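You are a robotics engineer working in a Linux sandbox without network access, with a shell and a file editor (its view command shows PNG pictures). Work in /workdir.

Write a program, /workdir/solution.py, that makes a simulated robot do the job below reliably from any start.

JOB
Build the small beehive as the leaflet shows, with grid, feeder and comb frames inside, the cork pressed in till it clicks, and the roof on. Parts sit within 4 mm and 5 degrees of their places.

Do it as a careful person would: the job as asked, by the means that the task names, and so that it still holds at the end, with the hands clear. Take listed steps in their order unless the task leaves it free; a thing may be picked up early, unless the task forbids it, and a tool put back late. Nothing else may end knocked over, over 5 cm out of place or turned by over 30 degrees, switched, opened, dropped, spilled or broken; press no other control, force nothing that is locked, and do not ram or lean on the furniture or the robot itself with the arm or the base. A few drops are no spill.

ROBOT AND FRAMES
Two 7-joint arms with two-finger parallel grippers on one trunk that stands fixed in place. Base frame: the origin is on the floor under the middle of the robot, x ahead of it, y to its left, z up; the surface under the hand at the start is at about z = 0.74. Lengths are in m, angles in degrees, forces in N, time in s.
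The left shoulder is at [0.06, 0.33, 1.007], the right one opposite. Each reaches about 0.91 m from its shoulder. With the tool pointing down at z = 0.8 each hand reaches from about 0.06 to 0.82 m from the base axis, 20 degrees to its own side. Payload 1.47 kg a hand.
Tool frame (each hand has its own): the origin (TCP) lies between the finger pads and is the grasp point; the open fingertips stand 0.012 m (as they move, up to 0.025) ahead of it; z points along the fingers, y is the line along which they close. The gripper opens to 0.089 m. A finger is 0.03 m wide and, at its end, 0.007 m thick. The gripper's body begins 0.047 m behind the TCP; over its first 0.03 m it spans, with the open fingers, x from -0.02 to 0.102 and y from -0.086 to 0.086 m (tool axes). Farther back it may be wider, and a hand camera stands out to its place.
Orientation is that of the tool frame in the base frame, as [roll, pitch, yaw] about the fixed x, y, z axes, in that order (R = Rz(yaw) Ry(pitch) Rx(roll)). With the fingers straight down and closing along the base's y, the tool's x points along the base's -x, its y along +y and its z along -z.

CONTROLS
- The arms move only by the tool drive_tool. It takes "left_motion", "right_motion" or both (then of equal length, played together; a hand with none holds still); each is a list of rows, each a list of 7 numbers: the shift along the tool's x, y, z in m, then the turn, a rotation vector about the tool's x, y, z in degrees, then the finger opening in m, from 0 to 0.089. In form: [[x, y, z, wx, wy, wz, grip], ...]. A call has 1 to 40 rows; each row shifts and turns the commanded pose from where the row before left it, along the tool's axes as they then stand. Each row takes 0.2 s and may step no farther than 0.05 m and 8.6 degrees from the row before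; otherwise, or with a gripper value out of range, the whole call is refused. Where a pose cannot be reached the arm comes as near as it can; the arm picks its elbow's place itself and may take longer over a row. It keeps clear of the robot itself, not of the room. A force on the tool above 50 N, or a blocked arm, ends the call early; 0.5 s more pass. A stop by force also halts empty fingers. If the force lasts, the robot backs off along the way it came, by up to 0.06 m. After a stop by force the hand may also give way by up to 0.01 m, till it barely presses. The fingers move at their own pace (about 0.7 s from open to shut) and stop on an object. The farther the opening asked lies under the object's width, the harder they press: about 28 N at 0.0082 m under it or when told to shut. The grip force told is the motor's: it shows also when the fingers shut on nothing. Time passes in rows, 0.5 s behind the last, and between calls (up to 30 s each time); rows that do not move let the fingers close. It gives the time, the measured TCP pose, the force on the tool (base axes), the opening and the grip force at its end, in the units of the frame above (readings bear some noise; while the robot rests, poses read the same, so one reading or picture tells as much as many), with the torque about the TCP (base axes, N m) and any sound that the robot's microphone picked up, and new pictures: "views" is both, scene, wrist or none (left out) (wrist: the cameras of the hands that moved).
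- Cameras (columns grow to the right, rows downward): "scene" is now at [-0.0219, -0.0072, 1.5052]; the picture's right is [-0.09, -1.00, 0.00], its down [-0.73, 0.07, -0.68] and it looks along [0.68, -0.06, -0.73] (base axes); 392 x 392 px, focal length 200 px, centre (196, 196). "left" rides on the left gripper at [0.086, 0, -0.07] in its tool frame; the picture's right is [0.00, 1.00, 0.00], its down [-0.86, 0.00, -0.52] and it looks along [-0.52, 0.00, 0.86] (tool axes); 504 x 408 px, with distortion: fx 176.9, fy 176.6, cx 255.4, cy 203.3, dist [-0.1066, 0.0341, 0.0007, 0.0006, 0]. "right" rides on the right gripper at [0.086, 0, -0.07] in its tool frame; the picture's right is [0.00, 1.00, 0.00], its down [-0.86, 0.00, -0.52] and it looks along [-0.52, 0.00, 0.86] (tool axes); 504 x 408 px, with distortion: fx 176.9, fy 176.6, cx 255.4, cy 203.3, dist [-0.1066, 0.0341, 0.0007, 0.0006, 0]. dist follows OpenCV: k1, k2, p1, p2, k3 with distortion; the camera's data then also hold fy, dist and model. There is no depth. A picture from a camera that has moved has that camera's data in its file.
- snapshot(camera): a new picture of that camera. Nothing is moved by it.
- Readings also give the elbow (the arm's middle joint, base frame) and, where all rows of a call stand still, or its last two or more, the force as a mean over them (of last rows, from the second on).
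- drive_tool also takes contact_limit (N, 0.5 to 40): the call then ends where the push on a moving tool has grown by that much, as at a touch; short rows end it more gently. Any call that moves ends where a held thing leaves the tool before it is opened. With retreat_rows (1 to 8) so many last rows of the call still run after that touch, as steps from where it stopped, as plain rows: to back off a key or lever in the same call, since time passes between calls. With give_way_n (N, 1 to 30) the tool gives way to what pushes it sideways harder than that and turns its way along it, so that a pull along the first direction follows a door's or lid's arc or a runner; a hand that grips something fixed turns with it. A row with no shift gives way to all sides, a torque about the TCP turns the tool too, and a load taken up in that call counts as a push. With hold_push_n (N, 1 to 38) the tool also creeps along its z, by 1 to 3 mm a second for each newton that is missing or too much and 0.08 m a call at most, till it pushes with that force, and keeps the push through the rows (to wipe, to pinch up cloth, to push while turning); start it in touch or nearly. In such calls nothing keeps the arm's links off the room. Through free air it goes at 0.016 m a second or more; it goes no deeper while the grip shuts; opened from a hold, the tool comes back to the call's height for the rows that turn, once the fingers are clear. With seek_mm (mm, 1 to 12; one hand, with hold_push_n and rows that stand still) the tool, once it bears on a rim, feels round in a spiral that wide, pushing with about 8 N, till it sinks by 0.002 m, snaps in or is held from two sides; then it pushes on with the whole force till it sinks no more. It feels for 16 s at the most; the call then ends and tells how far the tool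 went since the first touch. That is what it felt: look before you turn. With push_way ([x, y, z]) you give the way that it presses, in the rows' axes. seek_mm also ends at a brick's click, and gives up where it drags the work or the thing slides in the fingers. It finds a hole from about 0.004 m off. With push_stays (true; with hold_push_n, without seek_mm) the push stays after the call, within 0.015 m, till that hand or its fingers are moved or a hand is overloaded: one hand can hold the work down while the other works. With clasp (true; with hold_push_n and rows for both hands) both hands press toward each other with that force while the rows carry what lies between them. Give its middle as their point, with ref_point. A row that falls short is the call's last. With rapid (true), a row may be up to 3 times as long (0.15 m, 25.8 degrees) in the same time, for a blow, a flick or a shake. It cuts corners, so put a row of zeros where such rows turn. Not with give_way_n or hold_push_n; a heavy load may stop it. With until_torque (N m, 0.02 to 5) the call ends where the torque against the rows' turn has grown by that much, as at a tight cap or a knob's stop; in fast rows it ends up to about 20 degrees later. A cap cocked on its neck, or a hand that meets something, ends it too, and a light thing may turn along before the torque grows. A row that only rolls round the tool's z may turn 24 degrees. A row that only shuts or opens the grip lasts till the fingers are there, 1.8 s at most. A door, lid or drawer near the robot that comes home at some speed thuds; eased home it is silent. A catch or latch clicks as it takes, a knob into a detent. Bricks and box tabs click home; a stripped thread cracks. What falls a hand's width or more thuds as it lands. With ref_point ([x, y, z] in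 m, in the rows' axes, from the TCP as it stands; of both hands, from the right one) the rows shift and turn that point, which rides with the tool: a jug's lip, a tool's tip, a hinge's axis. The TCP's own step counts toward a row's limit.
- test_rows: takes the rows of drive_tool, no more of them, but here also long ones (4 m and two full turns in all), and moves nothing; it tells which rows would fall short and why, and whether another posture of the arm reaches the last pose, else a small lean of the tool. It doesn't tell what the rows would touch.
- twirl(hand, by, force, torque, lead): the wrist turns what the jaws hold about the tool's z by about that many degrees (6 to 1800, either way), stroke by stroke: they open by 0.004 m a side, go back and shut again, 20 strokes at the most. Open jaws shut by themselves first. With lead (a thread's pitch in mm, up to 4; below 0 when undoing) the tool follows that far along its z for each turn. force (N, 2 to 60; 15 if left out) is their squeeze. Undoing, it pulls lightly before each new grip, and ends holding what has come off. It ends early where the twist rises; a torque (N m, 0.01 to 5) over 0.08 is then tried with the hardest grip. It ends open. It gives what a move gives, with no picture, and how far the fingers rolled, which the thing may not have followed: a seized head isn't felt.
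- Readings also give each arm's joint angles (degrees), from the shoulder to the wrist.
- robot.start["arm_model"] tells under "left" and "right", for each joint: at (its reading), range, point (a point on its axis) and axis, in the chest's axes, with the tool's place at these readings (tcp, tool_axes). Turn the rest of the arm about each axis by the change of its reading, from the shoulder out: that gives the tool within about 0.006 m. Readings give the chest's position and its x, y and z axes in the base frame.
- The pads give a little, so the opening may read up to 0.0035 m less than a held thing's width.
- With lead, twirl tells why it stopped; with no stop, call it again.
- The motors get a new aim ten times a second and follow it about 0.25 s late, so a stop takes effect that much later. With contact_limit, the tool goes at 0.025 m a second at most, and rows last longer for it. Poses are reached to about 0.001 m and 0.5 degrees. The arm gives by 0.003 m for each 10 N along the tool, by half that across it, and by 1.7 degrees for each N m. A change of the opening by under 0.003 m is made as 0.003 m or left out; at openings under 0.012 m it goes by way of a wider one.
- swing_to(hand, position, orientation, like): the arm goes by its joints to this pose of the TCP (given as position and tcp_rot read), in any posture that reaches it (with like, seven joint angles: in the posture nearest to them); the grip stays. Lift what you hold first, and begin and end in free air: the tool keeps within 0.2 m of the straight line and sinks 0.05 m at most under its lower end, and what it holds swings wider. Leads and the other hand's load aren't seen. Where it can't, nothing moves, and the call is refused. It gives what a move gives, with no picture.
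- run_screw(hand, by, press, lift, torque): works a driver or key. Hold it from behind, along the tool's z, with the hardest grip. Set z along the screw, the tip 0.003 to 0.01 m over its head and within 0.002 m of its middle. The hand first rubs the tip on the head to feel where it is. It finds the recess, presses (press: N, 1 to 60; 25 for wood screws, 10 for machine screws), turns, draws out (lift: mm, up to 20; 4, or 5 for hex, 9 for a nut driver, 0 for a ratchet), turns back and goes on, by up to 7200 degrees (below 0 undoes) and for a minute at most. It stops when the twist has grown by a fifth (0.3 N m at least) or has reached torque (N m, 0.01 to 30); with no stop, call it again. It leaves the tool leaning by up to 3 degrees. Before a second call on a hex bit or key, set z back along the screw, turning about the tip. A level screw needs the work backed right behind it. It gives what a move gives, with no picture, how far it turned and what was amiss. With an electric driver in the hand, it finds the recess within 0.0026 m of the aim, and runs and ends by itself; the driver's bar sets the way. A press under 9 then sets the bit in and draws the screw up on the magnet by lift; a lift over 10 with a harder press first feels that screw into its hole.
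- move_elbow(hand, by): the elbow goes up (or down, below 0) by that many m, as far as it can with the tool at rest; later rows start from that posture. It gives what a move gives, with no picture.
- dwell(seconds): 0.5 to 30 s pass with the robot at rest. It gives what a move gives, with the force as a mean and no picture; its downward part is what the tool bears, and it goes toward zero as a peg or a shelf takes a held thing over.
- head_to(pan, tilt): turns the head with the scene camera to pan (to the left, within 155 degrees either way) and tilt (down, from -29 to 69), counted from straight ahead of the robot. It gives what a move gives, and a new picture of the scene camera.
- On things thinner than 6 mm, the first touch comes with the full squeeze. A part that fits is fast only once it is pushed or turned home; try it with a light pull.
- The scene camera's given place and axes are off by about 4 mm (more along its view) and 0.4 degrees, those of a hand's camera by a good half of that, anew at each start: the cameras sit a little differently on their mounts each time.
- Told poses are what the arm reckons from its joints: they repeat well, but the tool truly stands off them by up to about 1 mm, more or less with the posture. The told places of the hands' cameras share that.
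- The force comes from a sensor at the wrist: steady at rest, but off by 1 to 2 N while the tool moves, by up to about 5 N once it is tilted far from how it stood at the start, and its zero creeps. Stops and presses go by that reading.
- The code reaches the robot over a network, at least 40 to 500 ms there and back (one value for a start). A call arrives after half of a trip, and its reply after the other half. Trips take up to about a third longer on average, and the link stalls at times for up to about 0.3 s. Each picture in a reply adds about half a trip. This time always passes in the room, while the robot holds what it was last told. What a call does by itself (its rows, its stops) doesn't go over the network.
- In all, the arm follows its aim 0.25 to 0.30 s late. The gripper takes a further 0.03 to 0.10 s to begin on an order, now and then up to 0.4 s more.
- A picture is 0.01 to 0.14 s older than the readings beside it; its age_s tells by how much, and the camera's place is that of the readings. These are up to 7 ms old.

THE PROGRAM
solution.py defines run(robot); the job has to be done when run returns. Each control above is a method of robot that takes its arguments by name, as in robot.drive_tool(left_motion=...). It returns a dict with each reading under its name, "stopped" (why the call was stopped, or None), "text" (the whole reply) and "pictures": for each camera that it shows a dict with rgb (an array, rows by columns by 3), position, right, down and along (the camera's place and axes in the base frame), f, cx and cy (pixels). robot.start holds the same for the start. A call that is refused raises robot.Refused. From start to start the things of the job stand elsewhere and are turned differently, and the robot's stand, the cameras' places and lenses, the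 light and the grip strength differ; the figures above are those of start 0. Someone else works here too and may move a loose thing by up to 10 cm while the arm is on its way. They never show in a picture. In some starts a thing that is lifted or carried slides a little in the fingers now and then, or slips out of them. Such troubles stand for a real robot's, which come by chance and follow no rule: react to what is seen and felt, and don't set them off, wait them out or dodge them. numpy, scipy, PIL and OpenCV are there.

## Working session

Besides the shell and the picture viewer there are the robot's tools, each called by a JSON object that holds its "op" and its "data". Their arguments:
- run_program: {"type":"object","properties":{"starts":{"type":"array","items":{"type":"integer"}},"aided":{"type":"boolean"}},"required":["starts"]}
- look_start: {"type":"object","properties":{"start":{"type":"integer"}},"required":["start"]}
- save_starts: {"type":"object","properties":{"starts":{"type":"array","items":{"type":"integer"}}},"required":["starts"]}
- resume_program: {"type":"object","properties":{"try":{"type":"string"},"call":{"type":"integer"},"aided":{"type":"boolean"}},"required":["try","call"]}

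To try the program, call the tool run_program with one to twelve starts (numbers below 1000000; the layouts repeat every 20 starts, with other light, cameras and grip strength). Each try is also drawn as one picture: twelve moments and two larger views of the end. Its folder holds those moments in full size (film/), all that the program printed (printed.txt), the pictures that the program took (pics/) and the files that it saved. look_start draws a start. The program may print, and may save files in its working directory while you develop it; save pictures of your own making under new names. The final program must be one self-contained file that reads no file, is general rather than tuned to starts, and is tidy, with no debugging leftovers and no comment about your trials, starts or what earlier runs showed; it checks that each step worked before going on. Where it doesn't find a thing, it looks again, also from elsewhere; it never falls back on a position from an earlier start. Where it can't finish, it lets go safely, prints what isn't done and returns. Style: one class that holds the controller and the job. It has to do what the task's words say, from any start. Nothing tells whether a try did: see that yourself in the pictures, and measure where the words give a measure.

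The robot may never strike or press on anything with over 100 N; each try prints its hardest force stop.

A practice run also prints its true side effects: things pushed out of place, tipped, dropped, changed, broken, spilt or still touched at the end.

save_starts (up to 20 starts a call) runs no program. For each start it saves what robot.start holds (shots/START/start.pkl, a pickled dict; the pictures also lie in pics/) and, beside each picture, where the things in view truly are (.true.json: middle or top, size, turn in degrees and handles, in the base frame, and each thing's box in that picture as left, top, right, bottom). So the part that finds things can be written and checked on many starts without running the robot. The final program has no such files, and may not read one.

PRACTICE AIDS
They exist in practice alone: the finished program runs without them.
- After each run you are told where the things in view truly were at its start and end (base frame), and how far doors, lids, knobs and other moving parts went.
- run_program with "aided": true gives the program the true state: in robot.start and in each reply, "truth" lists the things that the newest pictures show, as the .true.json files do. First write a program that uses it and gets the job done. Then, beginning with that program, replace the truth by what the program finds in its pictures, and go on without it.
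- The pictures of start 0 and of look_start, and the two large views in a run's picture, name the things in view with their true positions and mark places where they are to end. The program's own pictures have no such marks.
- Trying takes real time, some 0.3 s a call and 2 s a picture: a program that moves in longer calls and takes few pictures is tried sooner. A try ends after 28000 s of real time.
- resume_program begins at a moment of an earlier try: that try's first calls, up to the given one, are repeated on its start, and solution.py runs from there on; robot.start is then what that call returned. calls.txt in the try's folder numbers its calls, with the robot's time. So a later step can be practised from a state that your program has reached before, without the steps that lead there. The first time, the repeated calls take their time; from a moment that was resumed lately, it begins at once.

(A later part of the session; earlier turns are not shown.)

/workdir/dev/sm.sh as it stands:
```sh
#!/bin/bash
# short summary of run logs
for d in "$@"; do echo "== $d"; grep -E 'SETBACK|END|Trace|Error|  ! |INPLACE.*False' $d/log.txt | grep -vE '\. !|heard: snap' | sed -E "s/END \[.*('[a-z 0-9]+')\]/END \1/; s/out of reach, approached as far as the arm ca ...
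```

{"op": "run_program", "data": {"starts": [120,121,122,123,124,125,126,127,128,129,131,133], "aided": true}}

```text
start 120: the program ran to its end; ended at 1327 s after 593 calls; force stops 0; side effects: none; picture: runs/045_start120/film.png
truly, at the start (base frame, m): hive floor middle [0.59, -0.112, 0.807], turned 76.0 degrees; yellow hive wall middle [0.601, 0.184, 0.8], turned -100.0 degrees; blue hive wall middle [0.663, 0.173, 0.8], turned -100.0 degrees; white hive wall middle [0.552, 0.308, 0.8], turned -100.0 degrees; white hive wall middle [0.527, 0.162, 0.8], turned -100.0 degrees; red queen grid middle [0.487, 0.319, 0.799], turned -100.0 degrees; comb frame middle [0.462, 0.173, 0.796], turned -100.0 degrees; comb frame middle [0.422, 0.33, 0.796], turned -100.0 degrees; comb frame middle [0.397, 0.184, 0.796], turned -100.0 degrees; green entrance gate middle [0.732, 0.336, 0.754], turned -83.0 degrees; bee feeder middle [0.392, -0.117, 0.782], turned -176.0 degrees; inner cover middle [0.4, -0.442, 0.753], turned -92.0 degrees; hive roof middle [0.613, -0.436, 0.775], turned -85.0 degrees; cork middle [0.409, -0.238, 0.752], turned 71.0 degrees; leaflet middle [0.849, -0.143, 0.873], turned -89.0 degrees
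truly, at the end (base frame, m): hive floor middle [0.59, -0.113, 0.807], turned 76.0 degrees; blue hive wall middle [0.518, -0.094, 0.8], turned 76.0 degrees; white hive wall middle [0.55, -0.208, 0.8], turned 166.0 degrees; hive roof middle [0.575, -0.11, 0.87], turned -105.0 degrees
Setback: the frame 1 has left the fingers.
Setback: the roof has left the fingers.
The hive is built.

start 121: the program ran to its end; ended at 1033 s after 470 calls; force stops 0; side effects: none; picture: runs/045_start121/film.png
truly, at the start (base frame, m): hive floor middle [0.528, -0.107, 0.807], turned -106.0 degrees; yellow hive wall middle [0.568, 0.174, 0.8], turned -91.0 degrees; blue hive wall middle [0.631, 0.172, 0.8], turned -91.0 degrees; white hive wall middle [0.501, 0.289, 0.8], turned -91.0 degrees; white hive wall middle [0.498, 0.141, 0.8], turned -91.0 degrees; red queen grid middle [0.436, 0.291, 0.799], turned -91.0 degrees; comb frame middle [0.432, 0.143, 0.796], turned -91.0 degrees; comb frame middle [0.37, 0.292, 0.796], turned -91.0 degrees; comb frame middle [0.366, 0.144, 0.796], turned -91.0 degrees; green entrance gate middle [0.425, 0.415, 0.754], turned -149.0 degrees; bee feeder middle [0.336, -0.045, 0.782], turned 177.0 degrees; inner cover middle [0.416, -0.376, 0.753], turned -89.0 degrees; hive roof middle [0.649, -0.445, 0.775], turned -179.0 degrees; cork middle [0.308, -0.226, 0.752], turned -160.0 degrees; panel board middle [0.5, 0.215, 0.771], turned -91.0 degrees; leaflet middle [0.809, -0.083, 0.873], turned -88.0 degrees
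truly, at the end (base frame, m): hive floor middle [0.529, -0.107, 0.807], turned -106.0 degrees; yellow hive wall middle [0.483, -0.095, 0.8], turned -106.0 degrees; white hive wall middle [0.572, -0.013, 0.8], turned 164.0 degrees; white hive wall middle [0.516, -0.209, 0.8], turned 164.0 degrees; green entrance gate middle [0.479, -0.052, 0.788], turned -106.0 degrees; hive roof middle [0.544, -0.11, 0.87], turned -106.0 degrees
The hive is built.

start 122: the program ran to its end; ended at 2652 s after 1063 calls; force stops 0; side effects: none; picture: runs/045_start122/film.png
truly, at the start (base frame, m): hive floor middle [0.715, -0.077, 0.807], turned -94.0 degrees; yellow hive wall middle [0.725, 0.187, 0.8], turned -94.0 degrees; blue hive wall middle [0.788, 0.183, 0.8], turned -94.0 degrees; white hive wall middle [0.664, 0.306, 0.8], turned -94.0 degrees; white hive wall middle [0.654, 0.158, 0.8], turned -94.0 degrees; red queen grid middle [0.598, 0.311, 0.799], turned -94.0 degrees; comb frame middle [0.588, 0.163, 0.796], turned -94.0 degrees; comb frame middle [0.532, 0.315, 0.796], turned -94.0 degrees; comb frame middle [0.522, 0.168, 0.796], turned -94.0 degrees; green entrance gate middle [0.47, 0.222, 0.745], turned -4.0 degrees; bee feeder middle [0.528, -0.117, 0.782], turned 140.0 degrees; inner cover middle [0.508, -0.421, 0.753], turned -91.0 degrees; hive roof middle [0.701, -0.409, 0.775], turned -102.0 degrees; cork middle [0.469, -0.261, 0.752], turned 20.0 degrees; panel board middle [0.659, 0.232, 0.771], turned -94.0 degrees
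truly, at the end (base frame, m): hive floor middle [0.676, -0.08, 0.807], turned -94.0 degrees; yellow hive wall middle [0.628, -0.077, 0.8], turned -94.0 degrees; white hive wall middle [0.698, 0.022, 0.8], turned 176.0 degrees; white hive wall middle [0.685, -0.182, 0.8], turned 176.0 degrees; green entrance gate middle [0.615, -0.036, 0.788], turned -94.0 degrees; hive roof middle [0.691, -0.081, 0.87], turned -94.0 degrees
Setback: the yellow wall has left the fingers.
Setback: the blue wall has shifted too far in the fingers.
Setback: the feeder is not where it was.
Setback: the fingers have missed the cork.
Setback: the fingers have missed the cork.
Setback: the cork lay where it could not be gripped.
Setback: the cork lay where it could not be gripped.
Setback: the left hand was held up.
The hive is built.

start 123: the program ran to its end; ended at 1001 s after 464 calls; force stops 0; side effects: none; picture: runs/045_start123/film.png
truly, at the start (base frame, m): hive floor middle [0.5, -0.196, 0.807], turned -89.0 degrees; yellow hive wall middle [0.561, 0.059, 0.8], turned -89.0 degrees; blue hive wall middle [0.624, 0.06, 0.8], turned -89.0 degrees; white hive wall middle [0.49, 0.172, 0.8], turned -89.0 degrees; white hive wall middle [0.492, 0.024, 0.8], turned -89.0 degrees; red queen grid middle [0.424, 0.171, 0.799], turned -89.0 degrees; comb frame middle [0.426, 0.023, 0.796], turned -89.0 degrees; comb frame middle [0.358, 0.17, 0.796], turned -89.0 degrees; comb frame middle [0.36, 0.022, 0.796], turned -89.0 degrees; green entrance gate middle [0.664, 0.2, 0.75], turned 163.0 degrees; bee feeder middle [0.329, -0.247, 0.782], turned -67.0 degrees; inner cover middle [0.324, -0.519, 0.753], turned -92.0 degrees; hive roof middle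 [0.56, -0.49, 0.775], turned -112.0 degrees; cork middle [0.638, -0.262, 0.752], turned 176.0 degrees; panel board middle [0.491, 0.098, 0.771], turned -89.0 degrees; leaflet middle [0.782, -0.103, 0.873], turned -87.0 degrees
truly, at the end (base frame, m): hive floor middle [0.5, -0.196, 0.807], turned -88.0 degrees; yellow hive wall middle [0.452, -0.198, 0.8], turned -88.0 degrees; white hive wall middle [0.519, -0.298, 0.8], turned -178.0 degrees; white hive wall middle [0.512, -0.094, 0.8], turned -178.0 degrees; green entrance gate middle [0.435, -0.159, 0.788], turned -88.0 degrees; hive roof middle [0.515, -0.197, 0.87], turned -89.0 degrees
The hive is built.

start 124: the program ran to its end; ended at 1244 s after 476 calls; force stops 0; side effects: none; picture: runs/045_start124/film.png
truly, at the start (base frame, m): hive floor middle [0.586, -0.088, 0.807], turned -4.0 degrees; yellow hive wall middle [0.682, 0.172, 0.8], turned -88.0 degrees; blue hive wall middle [0.745, 0.175, 0.8], turned -88.0 degrees; white hive wall middle [0.609, 0.284, 0.8], turned -88.0 degrees; white hive wall middle [0.614, 0.136, 0.8], turned -88.0 degrees; red queen grid middle [0.543, 0.281, 0.799], turned -88.0 degrees; comb frame middle [0.548, 0.134, 0.796], turned -88.0 degrees; comb frame middle [0.477, 0.279, 0.796], turned -88.0 degrees; comb frame middle [0.482, 0.131, 0.796], turned -88.0 degrees; bee feeder middle [0.394, -0.187, 0.782], turned 161.0 degrees; inner cover middle [0.446, -0.393, 0.753], turned -86.0 degrees; hive roof middle [0.698, -0.439, 0.775], turned 175.0 degrees; cork middle [0.74, -0.17, 0.752], turned 167.0 degrees; panel board middle [0.612, 0.21, 0.771], turned -88.0 degrees
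truly, at the end (base frame, m): hive floor middle [0.586, -0.089, 0.807], turned -4.0 degrees; yellow hive wall middle [0.584, -0.138, 0.8], turned -4.0 degrees; blue hive wall middle [0.591, -0.015, 0.8], turned -4.0 degrees; white hive wall middle [0.485, -0.068, 0.8], turned -94.0 degrees; green entrance gate middle [0.544, -0.151, 0.788], turned -4.0 degrees; hive roof middle [0.588, -0.075, 0.87], turned 177.0 degrees
The hive is built.

start 125: the program ran to its end; ended at 1002 s after 475 calls; force stops 0; side effects: none; picture: runs/045_start125/film.png
truly, at the start (base frame, m): hive floor middle [0.524, -0.207, 0.807], turned -74.0 degrees; yellow hive wall middle [0.53, 0.088, 0.8], turned -92.0 degrees; blue hive wall middle [0.594, 0.086, 0.8], turned -92.0 degrees; white hive wall middle [0.465, 0.204, 0.8], turned -92.0 degrees; white hive wall middle [0.46, 0.056, 0.8], turned -92.0 degrees; red queen grid middle [0.399, 0.206, 0.799], turned -92.0 degrees; comb frame middle [0.394, 0.058, 0.796], turned -92.0 degrees; comb frame middle [0.333, 0.209, 0.796], turned -92.0 degrees; comb frame middle [0.328, 0.061, 0.796], turned -92.0 degrees; green entrance gate middle [0.583, 0.328, 0.754], turned -71.0 degrees; bee feeder middle [0.33, -0.097, 0.782], turned -82.0 degrees; inner cover middle [0.35, -0.552, 0.753], turned -80.0 degrees; hive roof middle [0.584, -0.528, 0.775], turned 84.0 degrees; cork middle [0.333, -0.306, 0.752], turned -129.0 degrees; panel board middle [0.463, 0.13, 0.771], turned -92.0 degrees; leaflet middle [0.793, -0.155, 0.873], turned -95.0 degrees
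truly, at the end (base frame, m): hive floor middle [0.526, -0.206, 0.807], turned -75.0 degrees; yellow hive wall middle [0.48, -0.219, 0.8], turned -75.0 degrees; white hive wall middle [0.514, -0.104, 0.8], turned -165.0 degrees; white hive wall middle [0.567, -0.301, 0.8], turned -165.0 degrees; green entrance gate middle [0.454, -0.184, 0.788], turned -75.0 degrees; hive roof middle [0.54, -0.203, 0.87], turned 104.0 degrees
The hive is built.

start 126: the program ran to its end; ended at 1211 s after 512 calls; force stops 0; side effects: none; picture: runs/045_start126/film.png
truly, at the start (base frame, m): hive floor middle [0.539, -0.063, 0.807], turned -88.0 degrees; yellow hive wall middle [0.523, 0.192, 0.8], turned -91.0 degrees; blue hive wall middle [0.586, 0.191, 0.8], turned -91.0 degrees; white hive wall middle [0.455, 0.306, 0.8], turned -91.0 degrees; white hive wall middle [0.454, 0.158, 0.8], turned -91.0 degrees; red queen grid middle [0.389, 0.307, 0.799], turned -91.0 degrees; comb frame middle [0.388, 0.159, 0.796], turned -91.0 degrees; comb frame middle [0.323, 0.308, 0.796], turned -91.0 degrees; comb frame middle [0.322, 0.16, 0.796], turned -91.0 degrees; green entrance gate middle [0.608, 0.437, 0.745], turned -167.0 degrees; bee feeder middle [0.333, -0.021, 0.782], turned 15.0 degrees; inner cover middle [0.414, -0.36, 0.753], turned -71.0 degrees; hive roof middle [0.687, -0.375, 0.775], turned 178.0 degrees; cork middle [0.385, -0.178, 0.752], turned -20.0 degrees; panel board middle [0.454, 0.232, 0.771], turned -91.0 degrees; leaflet middle [0.778, -0.041, 0.873], turned -90.0 degrees
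truly, at the end (base frame, m): hive floor middle [0.539, -0.063, 0.807], turned -88.0 degrees; yellow hive wall middle [0.491, -0.065, 0.8], turned -88.0 degrees; white hive wall middle [0.551, 0.039, 0.8], turned -178.0 degrees; green entrance gate middle [0.474, -0.025, 0.788], turned -88.0 degrees; hive roof middle [0.554, -0.063, 0.87], turned -88.0 degrees
Setback: the cover is not where it was.
The hive is built.

start 127: the program ran to its end; ended at 1234 s after 558 calls; force stops 0; side effects: none; picture: runs/045_start127/film.png
truly, at the start (base frame, m): hive floor middle [0.544, -0.224, 0.807], turned 167.0 degrees; yellow hive wall middle [0.542, 0.035, 0.8], turned -102.0 degrees; blue hive wall middle [0.604, 0.022, 0.8], turned -102.0 degrees; white hive wall middle [0.497, 0.161, 0.8], turned -102.0 degrees; white hive wall middle [0.467, 0.016, 0.8], turned -102.0 degrees; red queen grid middle [0.433, 0.174, 0.799], turned -102.0 degrees; comb frame middle [0.403, 0.029, 0.796], turned -102.0 degrees; comb frame middle [0.368, 0.188, 0.796], turned -102.0 degrees; comb frame middle [0.338, 0.043, 0.796], turned -102.0 degrees; green entrance gate middle [0.657, 0.194, 0.754], turned -15.0 degrees; bee feeder middle [0.343, -0.199, 0.782], turned -20.0 degrees; inner cover middle [0.337, -0.465, 0.753], turned -92.0 degrees; hive roof middle [0.557, -0.514, 0.775], turned -80.0 degrees; cork middle [0.323, -0.305, 0.752], turned 65.0 degrees; leaflet middle [0.822, -0.227, 0.873], turned -87.0 degrees; panel board middle [0.482, 0.088, 0.771], turned -102.0 degrees
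truly, at the end (base frame, m): hive floor middle [0.546, -0.223, 0.807], turned 168.0 degrees; yellow hive wall middle [0.555, -0.175, 0.8], turned 168.0 degrees; blue hive wall middle [0.531, -0.296, 0.8], turned 168.0 degrees; white hive wall middle [0.443, -0.215, 0.8], turned -102.0 degrees; green entrance gate middle [0.597, -0.168, 0.788], turned 168.0 degrees; hive roof middle [0.542, -0.238, 0.87], turned -12.0 degrees
Setback: the fingers have missed the cover.
Setback: the roof has left the fingers.
The hive is built.

start 128: the program did not end by itself; ended at 72 s after 33 calls; force stops 0; side effects: none; picture: runs/045_start128/film.png
truly, at the start (base frame, m): hive floor middle [0.642, -0.154, 0.807], turned 104.0 degrees; yellow hive wall middle [0.627, 0.14, 0.8], turned -86.0 degrees; blue hive wall middle [0.691, 0.144, 0.8], turned -86.0 degrees; white hive wall middle [0.551, 0.249, 0.8], turned -86.0 degrees; white hive wall middle [0.561, 0.101, 0.8], turned -86.0 degrees; red queen grid middle [0.485, 0.244, 0.799], turned -86.0 degrees; comb frame middle [0.495, 0.097, 0.796], turned -86.0 degrees; comb frame middle [0.419, 0.24, 0.796], turned -86.0 degrees; comb frame middle [0.429, 0.092, 0.796], turned -86.0 degrees; green entrance gate middle [0.654, 0.401, 0.745], turned -66.0 degrees; bee feeder middle [0.453, -0.052, 0.782], turned -120.0 degrees; inner cover middle [0.47, -0.436, 0.753], turned 93.0 degrees; hive roof middle [0.698, -0.433, 0.775], turned -172.0 degrees; cork middle [0.413, -0.169, 0.752], turned -138.0 degrees; panel board middle [0.556, 0.175, 0.771], turned -86.0 degrees
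truly, at the end (base frame, m): hive floor middle [0.642, -0.154, 0.807], turned 104.0 degrees; yellow hive wall middle [0.627, 0.14, 0.8], turned -86.0 degrees; blue hive wall middle [0.691, 0.144, 0.8], turned -86.0 degrees; white hive wall middle [0.551, 0.249, 0.8], turned -86.0 degrees; white hive wall middle [0.561, 0.101, 0.8], turned -86.0 degrees; red queen grid middle [0.485, 0.244, 0.799], turned -86.0 degrees; comb frame middle [0.495, 0.097, 0.796], turned -86.0 degrees; comb frame middle [0.419, 0.24, 0.796], turned -86.0 degrees; comb frame middle [0.429, 0.092, 0.796], turned -86.0 degrees; green entrance gate middle [0.654, 0.401, 0.745], turned -66.0 degrees; bee feeder middle [0.453, -0.052, 0.782], turned -120.0 degrees; inner cover middle [0.47, -0.436, 0.753], turned 93.0 degrees; hive roof middle [0.698, -0.433, 0.775], turned -172.0 degrees; cork middle [0.413, -0.169, 0.752], turned -138.0 degrees

start 129: the program ran to its end; ended at 1214 s after 543 calls; force stops 0; side effects: none; picture: runs/045_start129/film.png
truly, at the start (base frame, m): hive floor middle [0.509, -0.044, 0.807], turned -98.0 degrees; yellow hive wall middle [0.551, 0.249, 0.8], turned -100.0 degrees; blue hive wall middle [0.613, 0.238, 0.8], turned -100.0 degrees; white hive wall middle [0.503, 0.373, 0.8], turned -100.0 degrees; white hive wall middle [0.477, 0.228, 0.8], turned -100.0 degrees; red queen grid middle [0.438, 0.385, 0.799], turned -100.0 degrees; comb frame middle [0.412, 0.239, 0.796], turned -100.0 degrees; comb frame middle [0.373, 0.397, 0.796], turned -100.0 degrees; comb frame middle [0.347, 0.251, 0.796], turned -100.0 degrees; green entrance gate middle [0.695, 0.349, 0.754], turned 152.0 degrees; bee feeder middle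 [0.345, -0.067, 0.782], turned -7.0 degrees; inner cover middle [0.39, -0.361, 0.753], turned -70.0 degrees; hive roof middle [0.594, -0.383, 0.775], turned 92.0 degrees; cork middle [0.668, -0.023, 0.752], turned 84.0 degrees; panel board middle [0.49, 0.301, 0.771], turned -100.0 degrees
truly, at the end (base frame, m): hive floor middle [0.509, -0.045, 0.807], turned -98.0 degrees; yellow hive wall middle [0.462, -0.037, 0.8], turned -98.0 degrees; white hive wall middle [0.51, -0.148, 0.8], turned 172.0 degrees; green entrance gate middle [0.453, 0.005, 0.788], turned -98.0 degrees; hive roof middle [0.525, -0.046, 0.87], turned 82.0 degrees; panel board middle [0.49, 0.301, 0.771], turned -100.0 degrees
Setback: the gate has left the fingers.
Setback: the cover has left the fingers.
The hive is built.

start 131: the program ran to its end; ended at 1399 s after 590 calls; force stops 0; side effects: none; picture: runs/045_start131/film.png
truly, at the start (base frame, m): hive floor middle [0.647, -0.112, 0.807], turned 84.0 degrees; yellow hive wall middle [0.632, 0.176, 0.8], turned -84.0 degrees; blue hive wall middle [0.695, 0.182, 0.8], turned -84.0 degrees; white hive wall middle [0.551, 0.282, 0.8], turned -84.0 degrees; white hive wall middle [0.567, 0.134, 0.8], turned -84.0 degrees; red queen grid middle [0.485, 0.274, 0.799], turned -84.0 degrees; comb frame middle [0.501, 0.127, 0.796], turned -84.0 degrees; comb frame middle [0.419, 0.267, 0.796], turned -84.0 degrees; comb frame middle [0.435, 0.12, 0.796], turned -84.0 degrees; green entrance gate middle [0.729, 0.061, 0.754], turned -69.0 degrees; bee feeder middle [0.473, -0.072, 0.782], turned 13.0 degrees; inner cover middle [0.439, -0.434, 0.753], turned -90.0 degrees; hive roof middle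 [0.735, -0.463, 0.775], turned 22.0 degrees; cork middle [0.499, -0.177, 0.752], turned 110.0 degrees; panel board middle [0.559, 0.208, 0.771], turned -84.0 degrees
truly, at the end (base frame, m): hive floor middle [0.615, -0.11, 0.807], turned 87.0 degrees; blue hive wall middle [0.54, -0.106, 0.8], turned 87.0 degrees; white hive wall middle [0.606, -0.007, 0.8], turned 176.0 degrees; hive roof middle [0.599, -0.109, 0.87], turned 87.0 degrees
Setback: the roof is not where it was.
The hive is built.

start 133: the program did not end by itself; ended at 73 s after 32 calls; force stops 0; side effects: none; picture: runs/045_start133/film.png
truly, at the start (base frame, m): hive floor middle [0.6, -0.1, 0.807], turned -90.0 degrees; yellow hive wall middle [0.669, 0.219, 0.8], turned -82.0 degrees; blue hive wall middle [0.732, 0.228, 0.8], turned -82.0 degrees; white hive wall middle [0.585, 0.322, 0.8], turned -82.0 degrees; white hive wall middle [0.605, 0.176, 0.8], turned -82.0 degrees; red queen grid middle [0.519, 0.313, 0.799], turned -82.0 degrees; comb frame middle [0.54, 0.167, 0.796], turned -82.0 degrees; comb frame middle [0.454, 0.304, 0.796], turned -82.0 degrees; comb frame middle [0.474, 0.158, 0.796], turned -82.0 degrees; green entrance gate middle [0.676, 0.421, 0.75], turned 104.0 degrees; bee feeder middle [0.432, -0.148, 0.782], turned 2.0 degrees; inner cover middle [0.447, -0.419, 0.753], turned -97.0 degrees; hive roof middle [0.664, -0.448, 0.775], turned -83.0 degrees; cork middle [0.764, -0.199, 0.752], turned 58.0 degrees; panel board middle [0.595, 0.249, 0.771], turned -82.0 degrees
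truly, at the end (base frame, m): hive floor middle [0.6, -0.1, 0.807], turned -90.0 degrees; yellow hive wall middle [0.669, 0.219, 0.8], turned -82.0 degrees; blue hive wall middle [0.732, 0.228, 0.8], turned -82.0 degrees; white hive wall middle [0.585, 0.322, 0.8], turned -82.0 degrees; white hive wall middle [0.605, 0.176, 0.8], turned -82.0 degrees; red queen grid middle [0.519, 0.313, 0.799], turned -82.0 degrees; comb frame middle [0.54, 0.167, 0.796], turned -82.0 degrees; comb frame middle [0.454, 0.304, 0.796], turned -82.0 degrees; comb frame middle [0.474, 0.158, 0.796], turned -82.0 degrees; green entrance gate middle [0.676, 0.421, 0.75], turned 104.0 degrees; bee feeder middle [0.432, -0.148, 0.782], turned 2.0 degrees; inner cover middle [0.447, -0.419, 0.753], turned -97.0 degrees; hive roof middle [0.664, -0.448, 0.775], turned -83.0 degrees
```

```bash
cd /workdir; dev/sm.sh runs/045_start12[0-79] runs/045_start131 | cut -c1-150
```

```text
== runs/045_start120
[276 581s]   ! heard: thud / stopped in row 1 (right hand): the held thing left the tool
[276 581s] SETBACK the frame 1 has left the fingers
[309 648s] INPLACE frame 1 False (254.4 -420.5 -8.1 0.0 0.9 94.3) truth [ 256.9 -420.    -8. ] yaw 4 tilt 0
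[309 648s] INPLACE frame 1 False (-254.4 420.5 -8.1 0.9 -0.0 -85.7) truth [-256.9  420.    -8. ] yaw 4 tilt 0
[525 1182s]   ! stopped in row 1 (right hand): the held thing left the tool
[525 1182s] SETBACK the roof has left the fingers
[558 1250s] INPLACE roof False (-306.1 -116.4 -95.0 0.0 0.0 18.2) truth [-307.2 -117.4  -94.5] yaw 18 tilt 0
[558 1250s] INPLACE roof False (306.1 116.4 -95.0 -0.0 -0.0 -161.8) truth [307.2 117.4 -94.5] yaw 18 tilt 0
[593 1327s] END 'roof' cpu 179 stack (0.261, 401, [-0.0191, -0.3501, 1.2931])
grid:2 cover:2 
== runs/045_start121
[470 1033s] END 'roof' cpu 123 stack (0.229, 403, [-0.0569, -0.3959, 1.2729])

== runs/045_start122
[43 92s]   ! stopped in row 8 (left hand): the held thing left the tool
[43 92s] SETBACK the yellow wall has left the fingers
[76 167s] INPLACE yellow wall False (-264.4 42.3 -0.3 -0.2 0.5 -0.4) truth [-264.1   42.4    0. ] yaw 0 tilt 0
[232 594s] SETBACK the blue wall has shifted too far in the fingers
[407 1006s] SETBACK the feeder is not where it was
[439 1078s] INPLACE feeder False (55.2 -224.4 -15.0 -0.2 -0.1 54.0) truth [  54.  -224.8  -14.1] yaw -36 tilt 0
[439 1078s] INPLACE feeder False (-55.2 224.4 -15.0 -0.2 0.2 -126.0) truth [-54.  224.8 -14.1] yaw -36 tilt 0
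[654 1589s] SETBACK the fingers have missed the cork
[719 1766s] SETBACK the fingers have missed the cork
[780 1939s] SETBACK the cork lay where it could not be gripped
[841 2105s] SETBACK the cork lay where it could not be gripped
[940 2360s]   ! left hand : row 11 (row 11: the arm is stretched; short by 0.002 m and 6.0 degrees) []
cork:2 
== runs/045_start123
[464 1001s] END 'roof' cpu 140 stack (0.247, 195, [-0.07, -0.392, 1.267])

== runs/045_start124
[476 1244s] END 'roof' cpu 148 stack (0.169, 270, [-0.029, -0.445, 1.2668])
gate:2 
== runs/045_start125
[475 1002s] END 'roof' cpu 121 stack (0.298, 165, [-0.0161, -0.375, 1.291])
gate:2 
== runs/045_start126
[379 867s] SETBACK the cover is not where it was
[411 935s] INPLACE cover False (270.0 -222.0 -105.0 0.0 0.0 18.1) truth [ 270.2 -221.2 -104. ] yaw 18 tilt 0
[512 1211s] END 'roof' cpu 145 stack (0.186, 64, [-0.072, -0.4101, 1.2608])

== runs/045_start127
[386 822s] SETBACK the fingers have missed the cover
[419 890s] INPLACE cover False (154.7 319.2 -105.0 0.0 0.0 99.6) truth [ 153.7  319.1 -104. ] yaw 9 tilt 0
[496 1106s]   ! stopped in row 6 (right hand): the held thing left the tool
[496 1106s] SETBACK the roof has left the fingers
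[528 1167s] INPLACE roof False (-71.9 267.9 -95.0 0.0 0.0 -67.8) truth [-72.6 268.  -94.5] yaw 22 tilt 0
[528 1167s] INPLACE roof False (71.9 -267.9 -95.0 0.0 0.0 112.2) truth [  72.6 -268.   -94.5] yaw 22 tilt 0
[558 1234s] END 'roof' cpu 153 stack (0.265, 451, [-0.08, -0.3629, 1.268])
gate:2 
== runs/045_start129
[332 698s]   ! heard: thud / stopped in row 10 (left hand): the held thing left the tool
[332 698s] SETBACK the gate has left the fingers
[364 760s] INPLACE gate False (-316.6 263.7 -12.9 -9.3 -123.4 122.5) truth [-321.1  242.1  -36. ] yaw -8 tilt 90
[410 884s]   ! stopped in row 6 (right hand): the held thing left the tool
[410 884s] SETBACK the cover has left the fingers
[444 953s] INPLACE cover False (333.3 -85.3 -105.0 0.0 0.0 28.0) truth [ 331.7  -85.9 -104. ] yaw 28 tilt 0
[543 1214s] END 'roof' cpu 178 stack (0.241, 80, [-0.0909, -0.305, 1.262])

== runs/045_start131
[525 1252s] SETBACK the roof is not where it was
[557 1320s] INPLACE roof False (-290.2 -104.1 -96.9 -0.0 -0.2 116.6) truth [-291.  -104.9  -95.2] yaw 26 tilt 0
[557 1320s] INPLACE roof False (290.2 104.1 -96.9 -0.1 0.0 -63.4) truth [291.  104.9 -95.2] yaw 26 tilt 0
[590 1399s] END 'roof' cpu 157 stack (0.192, 99, [-0.0609, -0.4, 1.2699])
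gate:2 cover:2 
```

```bash
cd /workdir; cat dev/lg.sh; awk -F'[][ ]' '$2>=640 && $2<=1035' runs/045_start122/log.txt | grep -v '^\S* \S* *\. \(swing\|drive\)' | grep -vE 'find m[0-9]+ (hive|rack|leaflet|roof)' | cut -c1-190; awk -F'[][ ]' '$2>=646 && $2<=655' runs/045_start122/log.txt | grep drive | cut -c1-150
```

```text
#!/bin/bash
# lg.sh run from to [width]
awk -F'[][ ]' -v a=$2 -v b=$3 '$2>=a && $2<=b' /workdir/runs/$1/log.txt | grep -v '\. !' | sed -E "s/'contact_limit': //; s/ M \[[^]]*\]//; s/ +/ /g; s/out of reach, approached as far as the arm can//" | cut -c1-${4:-150}
[641 1548s]  m80 rl | cover 0.96 (0.3 0.0 0.2 0.0 0.0 0.0) | hive 0.88 (-0.2 0.1 0.0 0.0 0.0 -0.0) 
[642 1553s] INPLACE cover True (0.5 -0.1 0.2 0.0 0.0 0.0) truth [-0.1 -0.9  1. ] yaw 0 tilt 0
[642 1553s] STEP cork cpu 658
[642 1553s]  plan cork 5.5 left w28 lean0 (-0.0 -16.3 -10.9 -46.7 46.7 80.9) right w28 lean0 (-0.0 -0.0 39.8 -23.5 178.5 0.0)
[649 1579s]  m81 l | cork 0.56 (-2.0 -0.3 0.6 0.1 0.0 0.0) 
[652 1584s]  m82 ll | cork 0.49 (-0.4 -0.1 0.1 0.5 1.0 0.8) 
[654 1589s] SETBACK the fingers have missed the cork
[687 1662s]  find m83 cork True (518.4 -250.9 754.4 -19.0 -38.5 -60.7) 0.76
[709 1734s]  inspect m84 5 (515.4 -250.1 754.5 64.1 76.8 76.8) axis [0.98 0.18 0.  ] 0.83
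[709 1734s]  plan cork 6.7 left w20 lean0 (0.0 21.4 -2.7 58.1 -58.1 75.7) right w28 lean0 (-0.0 0.0 42.8 0.0 180.0 0.0)
[714 1756s]  m85 l | cork 0.95 (-0.7 0.2 -1.3 0.4 -0.2 -0.0) 
[717 1761s]  m86 ll | cork 0.85 (-0.2 0.3 -0.0 0.3 0.4 -0.0) 
[719 1766s] SETBACK the fingers have missed the cork
[751 1833s]  find m87 cork True (514.3 -251.3 754.9 64.4 77.6 76.6) 0.64
[773 1906s]  inspect m88 5 (515.6 -250.2 754.4 63.8 77.2 77.2) axis [0.98 0.19 0.  ] 0.82
[773 1906s]  plan cork inf
[778 1934s]    . ! stopped in row 7 (right hand): the force on the tool changed by as much as was asked []
[780 1939s] SETBACK the cork lay where it could not be gripped
[812 2003s]  find m89 cork True (522.7 -273.3 755.0 19.9 -64.1 -140.9) 0.74
[834 2074s]  inspect m90 5 (519.7 -272.1 754.9 63.7 77.3 77.3) axis [0.98 0.19 0.  ] 0.87
[834 2074s]  plan cork inf
[839 2100s]    . ! stopped in row 8 (right hand): the force on the tool changed by as much as was asked []
[841 2105s] SETBACK the cork lay where it could not be gripped
[873 2173s]  find m91 cork True (526.9 -295.7 756.1 18.3 -64.6 -142.3) 0.73
[895 2243s]  inspect m92 5 (522.9 -295.5 755.0 64.0 77.0 77.0) axis [0.98 0.18 0.  ] 0.87
[895 2243s]  plan cork 7.4 right w28 lean0 (0.0 18.6 -4.0 63.7 -63.7 72.7) left w28 lean0 (-8.8 2.4 41.0 172.2 -22.7 34.3)
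[900 2266s]  m93 r | cork 0.83 (1.5 0.2 1.5 0.6 -0.1 0.0) 
[903 2271s]  m94 rr | cork 0.87 (-0.1 0.3 0.1 0.6 0.0 0.0) 
[905 2276s]  took cork w 0.0285 force 27.9
[907 2280s]  plan cork 6.5 right w28 lean0 (0.0 18.6 -4.0 63.7 -63.7 72.7) left w28 lean0 (8.8 2.4 41.0 20.6 -156.3 4.1)
[907 2280s]  route 22
[908 2292s]  drift [ 15.  -1. -22.  -1.  20.   4.  -8.]
[914 2300s]  m95 rl | cork 0.95 (0.0 0.1 0.3 -0.3 0.0 -0.0) 
[918 2305s]  m96 rl | cork 0.96 (0.0 0.2 0.0 -0.2 0.0 0.0) 
[920 2310s]  took cork w 0.0289 force 27.8
[924 2320s]  plan cork 1.2 left w29 lean0 (8.8 2.4 41.0 20.6 -156.3 4.1)
[924 2320s]  route 19
[930 2342s]    test every row is in reach
[932 2342s]  m97 lr | cork 0.80 (-1.3 -0.3 0.0 -0.1 0.3 -0.0) | hive 0.91 (0.4 0.1 0.0 -0.0 0.0 -0.1) 
[935 2350s]    . ! stopped in row 13 (left hand): the force on the tool changed by as much as was asked []
[935 2350s]  lower cork from (0.4 -0.5 12.4 -0.5 0.0 0.0) to (-0.5 1.1 2.7 0.3 -0.1 0.0) F [0.5, 1.1, 1.5]
[935 2350s]  felt cork True (-0.6 1.7 2.7 0.3 -0.1 0.0) truth [ 1.3 -1.  28.2] yaw 2 tilt 1
[937 2350s]  m98 lr | cork 0.91 (0.1 0.0 -0.3 -0.1 0.3 -0.0) | hive 0.89 (0.1 -0.3 0.0 -0.0 -0.0 -0.0) 
[937 2350s]  seated cork True (-0.7 1.4 2.4 0.3 0.2 0.1) truth [1.  1.2 1.2] yaw 2 tilt 1
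[940 2360s]   ! left hand out of reach, approached as far as the arm can: row 11 (row 11: the arm is stretched; short by 0.002 m and 6.0 degrees) []
[940 2360s] SETBACK the left hand was held up
[974 2436s]  find m99 cork True (684.7 -148.0 857.6 -0.1 -0.3 146.3) 0.80
[996 2498s]  inspect m100 5 (685.0 -147.7 857.9 0.0 0.0 -14.5) axis [0. 0. 1.] 0.91
[996 2498s]  plan cork 0.5 right w28 lean0 (-0.0 0.0 39.8 0.0 180.0 0.0)
[1000 2519s]  m101 r | cork 0.83 (-0.4 -0.4 0.0 0.0 0.0 0.0) 
[1003 2524s]  m102 rr | cork 0.82 (0.2 -0.2 0.0 0.0 0.0 0.1) 
[1005 2529s]  took cork w 0.0285 force 28.0
[1007 2534s]  plan cork 0.0 right w28 lean0 (-0.0 0.0 39.8 0.0 180.0 0.0)
[1007 2534s]  route 5
[1012 2548s]    test every row is in reach
[1014 2548s]  m103 rl | cork 0.73 (0.2 0.0 1.1 0.0 0.3 -0.0) | hive 0.92 (-0.3 0.8 -0.0 0.0 -0.0 -0.0) 
[1017 2557s]    . ! stopped in row 13 (right hand): the force on the tool changed by as much as was asked []
[1017 2557s]  lower cork from (-0.6 -0.4 10.9 -0.0 -0.0 -0.2) to (0.7 0.8 1.9 -0.0 0.0 0.3) F [-0.3, -0.2, 1.2]
[1017 2557s]  felt cork True (0.5 -0.6 1.9 -0.0 0.0 0.3) truth [ 0.4 -1.4 28.2] yaw -18 tilt 1
[1019 2557s]  m104 rl | cork 0.89 (0.0 -0.0 -0.1 -0.0 0.1 0.0) | hive 0.91 (0.4 0.1 0.0 0.0 0.0 0.0) 
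[1019 2557s]  seated cork True (0.3 -0.3 1.8 -0.0 0.1 0.3) truth [ 0.7 -0.2  1.2] yaw -18 tilt 0
[1025 2575s]   ! heard: snap ['heard']
[1029 2579s]  m105 rl | cork 0.82 (0.0 0.2 0.3 -0.0 0.0 0.0) | hive 0.91 (-0.3 0.3 0.0 -0.0 -0.0 0.0) 
[1031 2586s] INPLACE cork True (0.1 -1.1 0.3 -0.0 0.0 -0.0) truth [-0.2 -0.8  0.2] yaw -18 tilt 0
[1031 2586s] STEP roof cpu 837
[1031 2586s]  plan roof 0.8 right w20 lean0 (-0.0 0.0 75.5 0.0 180.0 0.0)
[648 1579s]    . drive l 10  [0.4741, -0.2511, 0.9063] F [0.0, 0.8, 0.4] M [-0.11, -0.01, -0.02] w 0.0889
[650 1582s]    . drive l 1  [0.4743, -0.2511, 0.9066] F [-0.1, 0.9, 0.4] M [-0.12, -0.04, -0.01] w 0.0374
[651 1584s]    . drive l 8  [0.4732, -0.2507, 0.836] F [0.3, 1.0, 0.4] M [-0.12, 0.02, -0.03] w 0.0374
[653 1588s]    . drive l 3 {'contact_limit': 6} [0.4734, -0.2637, 0.7872] F [0.2, 0.9, 0.1] M [-0.12, 0.0, -0.02] w 0.0374
[654 1589s]    . drive l 1  [0.4732, -0.2638, 0.7869] F [0.2, 0.9, 0.1] M [-0.13, 0.02, -0.04] w 0.0
[655 1591s]    . drive l 1  [0.4731, -0.2639, 0.7873] F [0.4, 1.1, 0.2] M [-0.15, 0.05, -0.05] w 0.0082
```

```bash
cd /workdir; awk -F'[][ ]' '$2>=377 && $2<=387 || $2==419' runs/045_start127/log.txt | cut -c1-170
```

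```text
[377 804s]    . drive r 10  [0.6005, -0.1526, 1.06] F [-0.5, -0.1, 0.1] M [0.0, -0.07, 0.02] w 0.0259
[378 806s]    . drive r 1  [0.6006, -0.1529, 1.0598] F [-0.4, 0.1, 0.0] M [-0.01, -0.06, 0.02] w 0.0888
[379 808s]    . swing r 0  [0.3363, -0.4656, 1.0604] F [-0.4, 0.2, -0.2] M [-0.03, -0.06, 0.0] w 0.0888
[380 812s]    . drive r 10  [0.3355, -0.4657, 0.8933] F [-0.5, 0.1, -0.2] M [-0.03, -0.07, 0.01] w 0.0888
[381 812s]  m57 r | cover 0.98 (-0.4 0.1 0.0 0.0 0.0 0.0) 
[382 815s]    . drive r 1  [0.3355, -0.4657, 0.8933] F [-0.3, 0.2, -0.1] M [-0.04, -0.05, 0.0] w 0.032
[383 817s]    . drive r 7  [0.3365, -0.4644, 0.8233] F [-0.2, 0.0, -0.1] M [-0.01, -0.03, 0.0] w 0.0317
[384 817s]  m58 r | cover 0.99 (-0.0 0.3 0.0 0.0 0.0 -0.0) 
[385 821s]    . drive r 3 {'contact_limit': 6} [0.3367, -0.4656, 0.7738] F [-0.3, 0.1, 0.1] M [-0.03, -0.04, 0.01] w 0.0317
[386 822s]    . drive r 1  [0.3366, -0.4656, 0.7738] F [-0.5, 0.1, 0.0] M [-0.03, -0.08, 0.01] w 0.0
[386 822s] SETBACK the fingers have missed the cover
[387 823s]    . drive r 1  [0.3366, -0.4656, 0.7738] F [-0.4, 0.1, 0.0] M [-0.03, -0.06, 0.01] w 0.008
[419 890s]    . swing r 0  [0.2997, -0.5205, 1.0597] F [-0.2, 0.1, -0.1] M [-0.02, -0.03, 0.0] w 0.0888
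[419 890s]  find m59 hive True (545.2 -222.4 809.0 0.0 0.0 167.8) 0.85
[419 890s]  find m59 rack True (482.6 89.2 771.5 -0.0 -0.0 -101.8) 0.84
[419 890s]  find m59 leaflet True (800.5 -228.1 874.2 -24.3 23.0 -85.3) 0.94
[419 890s]  find m59 cork True (322.4 -304.6 752.0 0.0 0.0 60.0) 0.81
[419 890s]  find m59 roof True (556.5 -513.2 774.5 0.0 0.0 100.4) 0.86
[419 890s]  find m59 cover True (323.3 -516.2 752.0 -0.0 -0.0 -92.6) 0.88
[419 890s] INPLACE cover False (154.7 319.2 -105.0 0.0 0.0 99.6) truth [ 153.7  319.1 -104. ] yaw 9 tilt 0
[419 890s]  plan cover 0.6 right w22 lean0 (-0.0 0.0 33.5 0.0 180.0 0.0)
```

```bash
cd /workdir; grep -E 'find m[0-9]+ (cork|feeder)' runs/045_start122/log.txt | head -12 | cut -c1-120; dev/lg.sh 045_start122 76 300 150 | grep -vE '\] \. (swing|drive)|find m|test every| drift| route' | head -70; dev/lg.sh 045_start122 716 720
```

```text
[32 66s]  find m1 feeder True (528.3 -117.5 781.9 0.0 0.0 -40.0) 0.71
[32 66s]  find m1 cork True (469.4 -261.4 752.0 -0.0 -0.0 -177.3) 0.79
[76 167s]  find m4 feeder True (527.6 -117.0 781.9 0.0 0.0 -39.7) 0.73
[76 167s]  find m4 cork True (469.2 -260.4 752.0 -0.0 -0.0 -177.2) 0.76
[152 364s]  find m12 feeder True (527.5 -117.0 781.9 0.0 0.0 -39.7) 0.72
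[152 364s]  find m12 cork True (469.2 -260.3 752.0 -0.0 -0.0 -177.3) 0.78
[196 492s]  find m15 feeder True (526.9 -116.7 781.9 0.0 0.0 -39.7) 0.71
[196 492s]  find m15 cork True (469.3 -260.4 752.0 -0.0 -0.0 -177.3) 0.76
[251 641s]  find m21 feeder True (526.8 -117.2 781.9 0.0 0.0 -39.9) 0.70
[251 641s]  find m21 cork True (468.7 -261.0 752.0 -0.0 -0.0 -177.3) 0.68
[439 1078s]  find m46 cork True (470.3 -259.9 760.1 -130.0 -36.0 24.5) 0.51
[439 1078s]  find m46 feeder True (458.8 -188.7 781.9 0.0 0.0 -39.6) 0.75
[76 167s] INPLACE yellow wall False (-264.4 42.3 -0.3 -0.2 0.5 -0.4) truth [-264.1 42.4 0. ] yaw 0 tilt 0
[76 167s] plan yellow wall 1.8 left w8 lean0 (-22.6 0.0 78.3 176.5 -0.0 35.1)
[80 207s] m5 l | yellow wall 0.92 (1.4 -0.7 0.3 -0.6 -0.8 -0.2) 
[83 213s] m6 l | yellow wall 0.89 (0.4 0.6 0.3 0.4 0.4 0.1) 
[85 218s] took yellow wall w 0.0082 force 27.6
[87 222s] plan yellow wall 1.1 left w8 lean0 (-22.6 0.0 78.3 176.5 -0.0 35.1)
[96 238s] m7 lr | yellow wall 0.87 (0.4 0.0 -0.9 -0.0 0.2 -0.0) | hive 0.86 (0.7 0.7 0.0 0.0 0.0 0.1) 
[99 252s] lower yellow wall from (-0.1 0.3 123.7 0.2 0.0 -0.4) to (0.0 -0.6 -0.4 -0.3 0.2 0.1) F [-0.5, 0.2, 0.4]
[99 252s] felt yellow wall True (0.0 -0.6 -0.4 -0.3 0.2 0.1) truth [ -0.2 -1.1 139. ] yaw 1 tilt 0
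[101 252s] m8 lr | yellow wall 0.84 (-0.7 0.0 -0.1 0.0 0.6 0.0) | hive 0.84 (-0.6 -0.1 0.0 0.0 0.0 0.2) 
[101 252s] seated yellow wall True (-0.3 -0.5 -0.5 -0.3 0.8 -0.1) truth [-0.3 -1.1 0. ] yaw 0 tilt 0
[105 258s] m9 lr | yellow wall 0.84 (-0.1 -1.2 -0.1 0.1 0.2 0.2) | hive 0.86 (-0.1 -0.8 0.0 0.0 0.0 0.0) 
[106 262s] INPLACE yellow wall True (-0.0 -0.4 -0.1 0.1 0.2 0.2) truth [-0.3 -1.1 0. ] yaw 0 tilt 0
[106 262s] STEP blue wall cpu 147
[106 262s] plan blue wall inf
[106 262s] plan blue wall inf
[106 262s] plan blue wall inf
[106 262s] plan blue wall 11.2 left w8 lean0 (-73.4 0.0 77.9 0.0 150.0 0.0) right w8 lean0 (-15.9 0.0 77.4 -0.0 -142.5 -0.0)
[112 276s] m10 l | rack 0.63 (0.4 1.8 -0.0 0.0 0.0 -0.0) 
[115 281s] m11 l | rack 0.56 (0.1 -0.5 -0.0 0.0 0.0 -0.1) 
[117 287s] took rack w 0.0082 force 28.1
[152 364s] plan blue wall inf
[152 364s] plan blue wall 11.3 left w8 lean0 (-73.4 0.0 77.9 0.0 150.0 0.0) right w8 lean0 (-15.9 0.0 77.4 -0.0 -142.5 -0.0)
[156 404s] m13 r | hive 0.95 (-0.8 0.6 0.0 0.0 0.0 -0.1) 
[159 410s] m14 r | hive 0.95 (0.3 0.3 0.0 0.0 0.0 -0.0) 
[161 415s] took hive w 0.0261 force 27.9
[196 492s] plan blue wall 11.1 left w8 lean0 (-74.1 0.0 77.4 0.0 142.5 0.0) right w8 lean0 (-16.6 0.0 77.9 -0.0 -150.0 -0.0)
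[199 528s] m16 l | blue wall 0.76 (0.4 2.0 0.1 0.3 0.0 0.0) 
[202 533s] m17 l | blue wall 0.81 (0.5 -0.1 0.0 0.0 -0.0 -0.1) 
[204 538s] took blue wall w 0.0082 force 28.0
[206 543s] plan blue wall 7.3 left w8 lean0 (-74.1 0.0 77.4 0.0 142.5 0.0) right w8 lean0 (-16.6 0.0 77.9 -0.0 -150.0 -0.0)
[213 556s] m18 lr | blue wall 0.93 (2.4 0.0 4.7 -0.0 -2.7 0.0) 
[217 561s] m19 lr | blue wall 0.89 (-0.2 -0.0 0.1 -0.0 -0.2 -0.0) 
[219 567s] took blue wall w 0.0082 force 28.4
[223 576s] plan blue wall 2.2 right w8 lean0 (-16.6 0.0 77.9 -0.0 -150.0 -0.0)
[232 594s] m20 rl | blue wall 0.72 (-4.8 0.0 -3.3 -0.0 3.0 -0.0) | hive 0.86 (0.1 0.5 -0.0 -0.0 0.0 -0.2) 
[232 594s] SETBACK the blue wall has shifted too far in the fingers
[251 641s] plan blue wall 15.5 right w8 lean0 (-16.0 0.0 80.4 -0.0 -153.0 -0.0) left w8 lean0 (71.7 -0.0 72.9 -135.3 0.0 118.7)
[256 683s] m22 rl | blue wall 0.95 (-3.3 0.0 -2.1 0.0 2.4 -0.0) 
[260 689s] m23 rl | blue wall 0.93 (-0.6 0.0 -0.3 -0.0 0.1 0.0) 
[262 695s] took blue wall w 0.0082 force 27.8
[266 704s] plan blue wall 7.3 left w8 lean0 (71.7 -0.0 72.9 -135.3 0.0 118.7) right w8 lean0 (-16.6 0.0 77.9 -0.0 -150.0 -0.0)
[272 715s] m24 lr | blue wall 0.91 (-2.3 0.0 -0.4 0.0 0.6 -0.0) 
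[276 720s] m25 lr | blue wall 0.93 (1.4 0.0 -1.7 -0.0 -1.2 -0.0) 
[278 726s] took blue wall w 0.0082 force 28.0
[282 736s] plan blue wall 2.8 right w8 lean0 (-16.6 0.0 77.9 -0.0 -150.0 -0.0)
[292 759s] m26 rl | blue wall 0.67 (1.1 0.0 1.2 -0.0 0.5 0.0) | hive 0.87 (-0.3 0.7 0.0 -0.0 0.0 -0.2) 
[295 772s] lower blue wall from (0.9 0.0 124.1 -0.2 0.1 0.0) to (0.2 0.7 0.3 0.2 -0.1 0.1) F [0.6, -0.4, 2.1]
[295 772s] felt blue wall True (0.2 0.7 0.3 0.2 -0.1 0.1) truth [ 1.5 -3. 140.9] yaw 0 tilt 1
[297 772s] m27 rl | blue wall 0.79 (1.0 -0.0 -0.5 0.0 -1.1 -0.0) | hive 0.86 (-0.0 0.1 0.0 -0.0 0.0 -0.0) 
[297 772s] seated blue wall True (1.3 0.6 -0.2 0.3 -1.2 0.1) truth [ 0.7 0.7 -0.1] yaw 0 tilt 0
[716 1761s] . drive l 8 [0.488, -0.2554, 0.8243] F [0.2, 1.0, 0.4] w 0.0296
[717 1761s] m86 ll | cork 0.85 (-0.2 0.3 -0.0 0.3 0.4 -0.0) 
[718 1765s] . drive l 3 {6} [0.4994, -0.254, 0.7764] F [0.4, 0.7, 0.7] w 0.0296
[719 1766s] . drive l 1 [0.4993, -0.2539, 0.7761] F [0.3, 0.6, 0.7] w 0.0285
[719 1766s] SETBACK the fingers have missed the cork
[720 1768s] . drive l 1 [0.4993, -0.2539, 0.7761] F [0.2, 0.5, 0.7] w 0.0363
```

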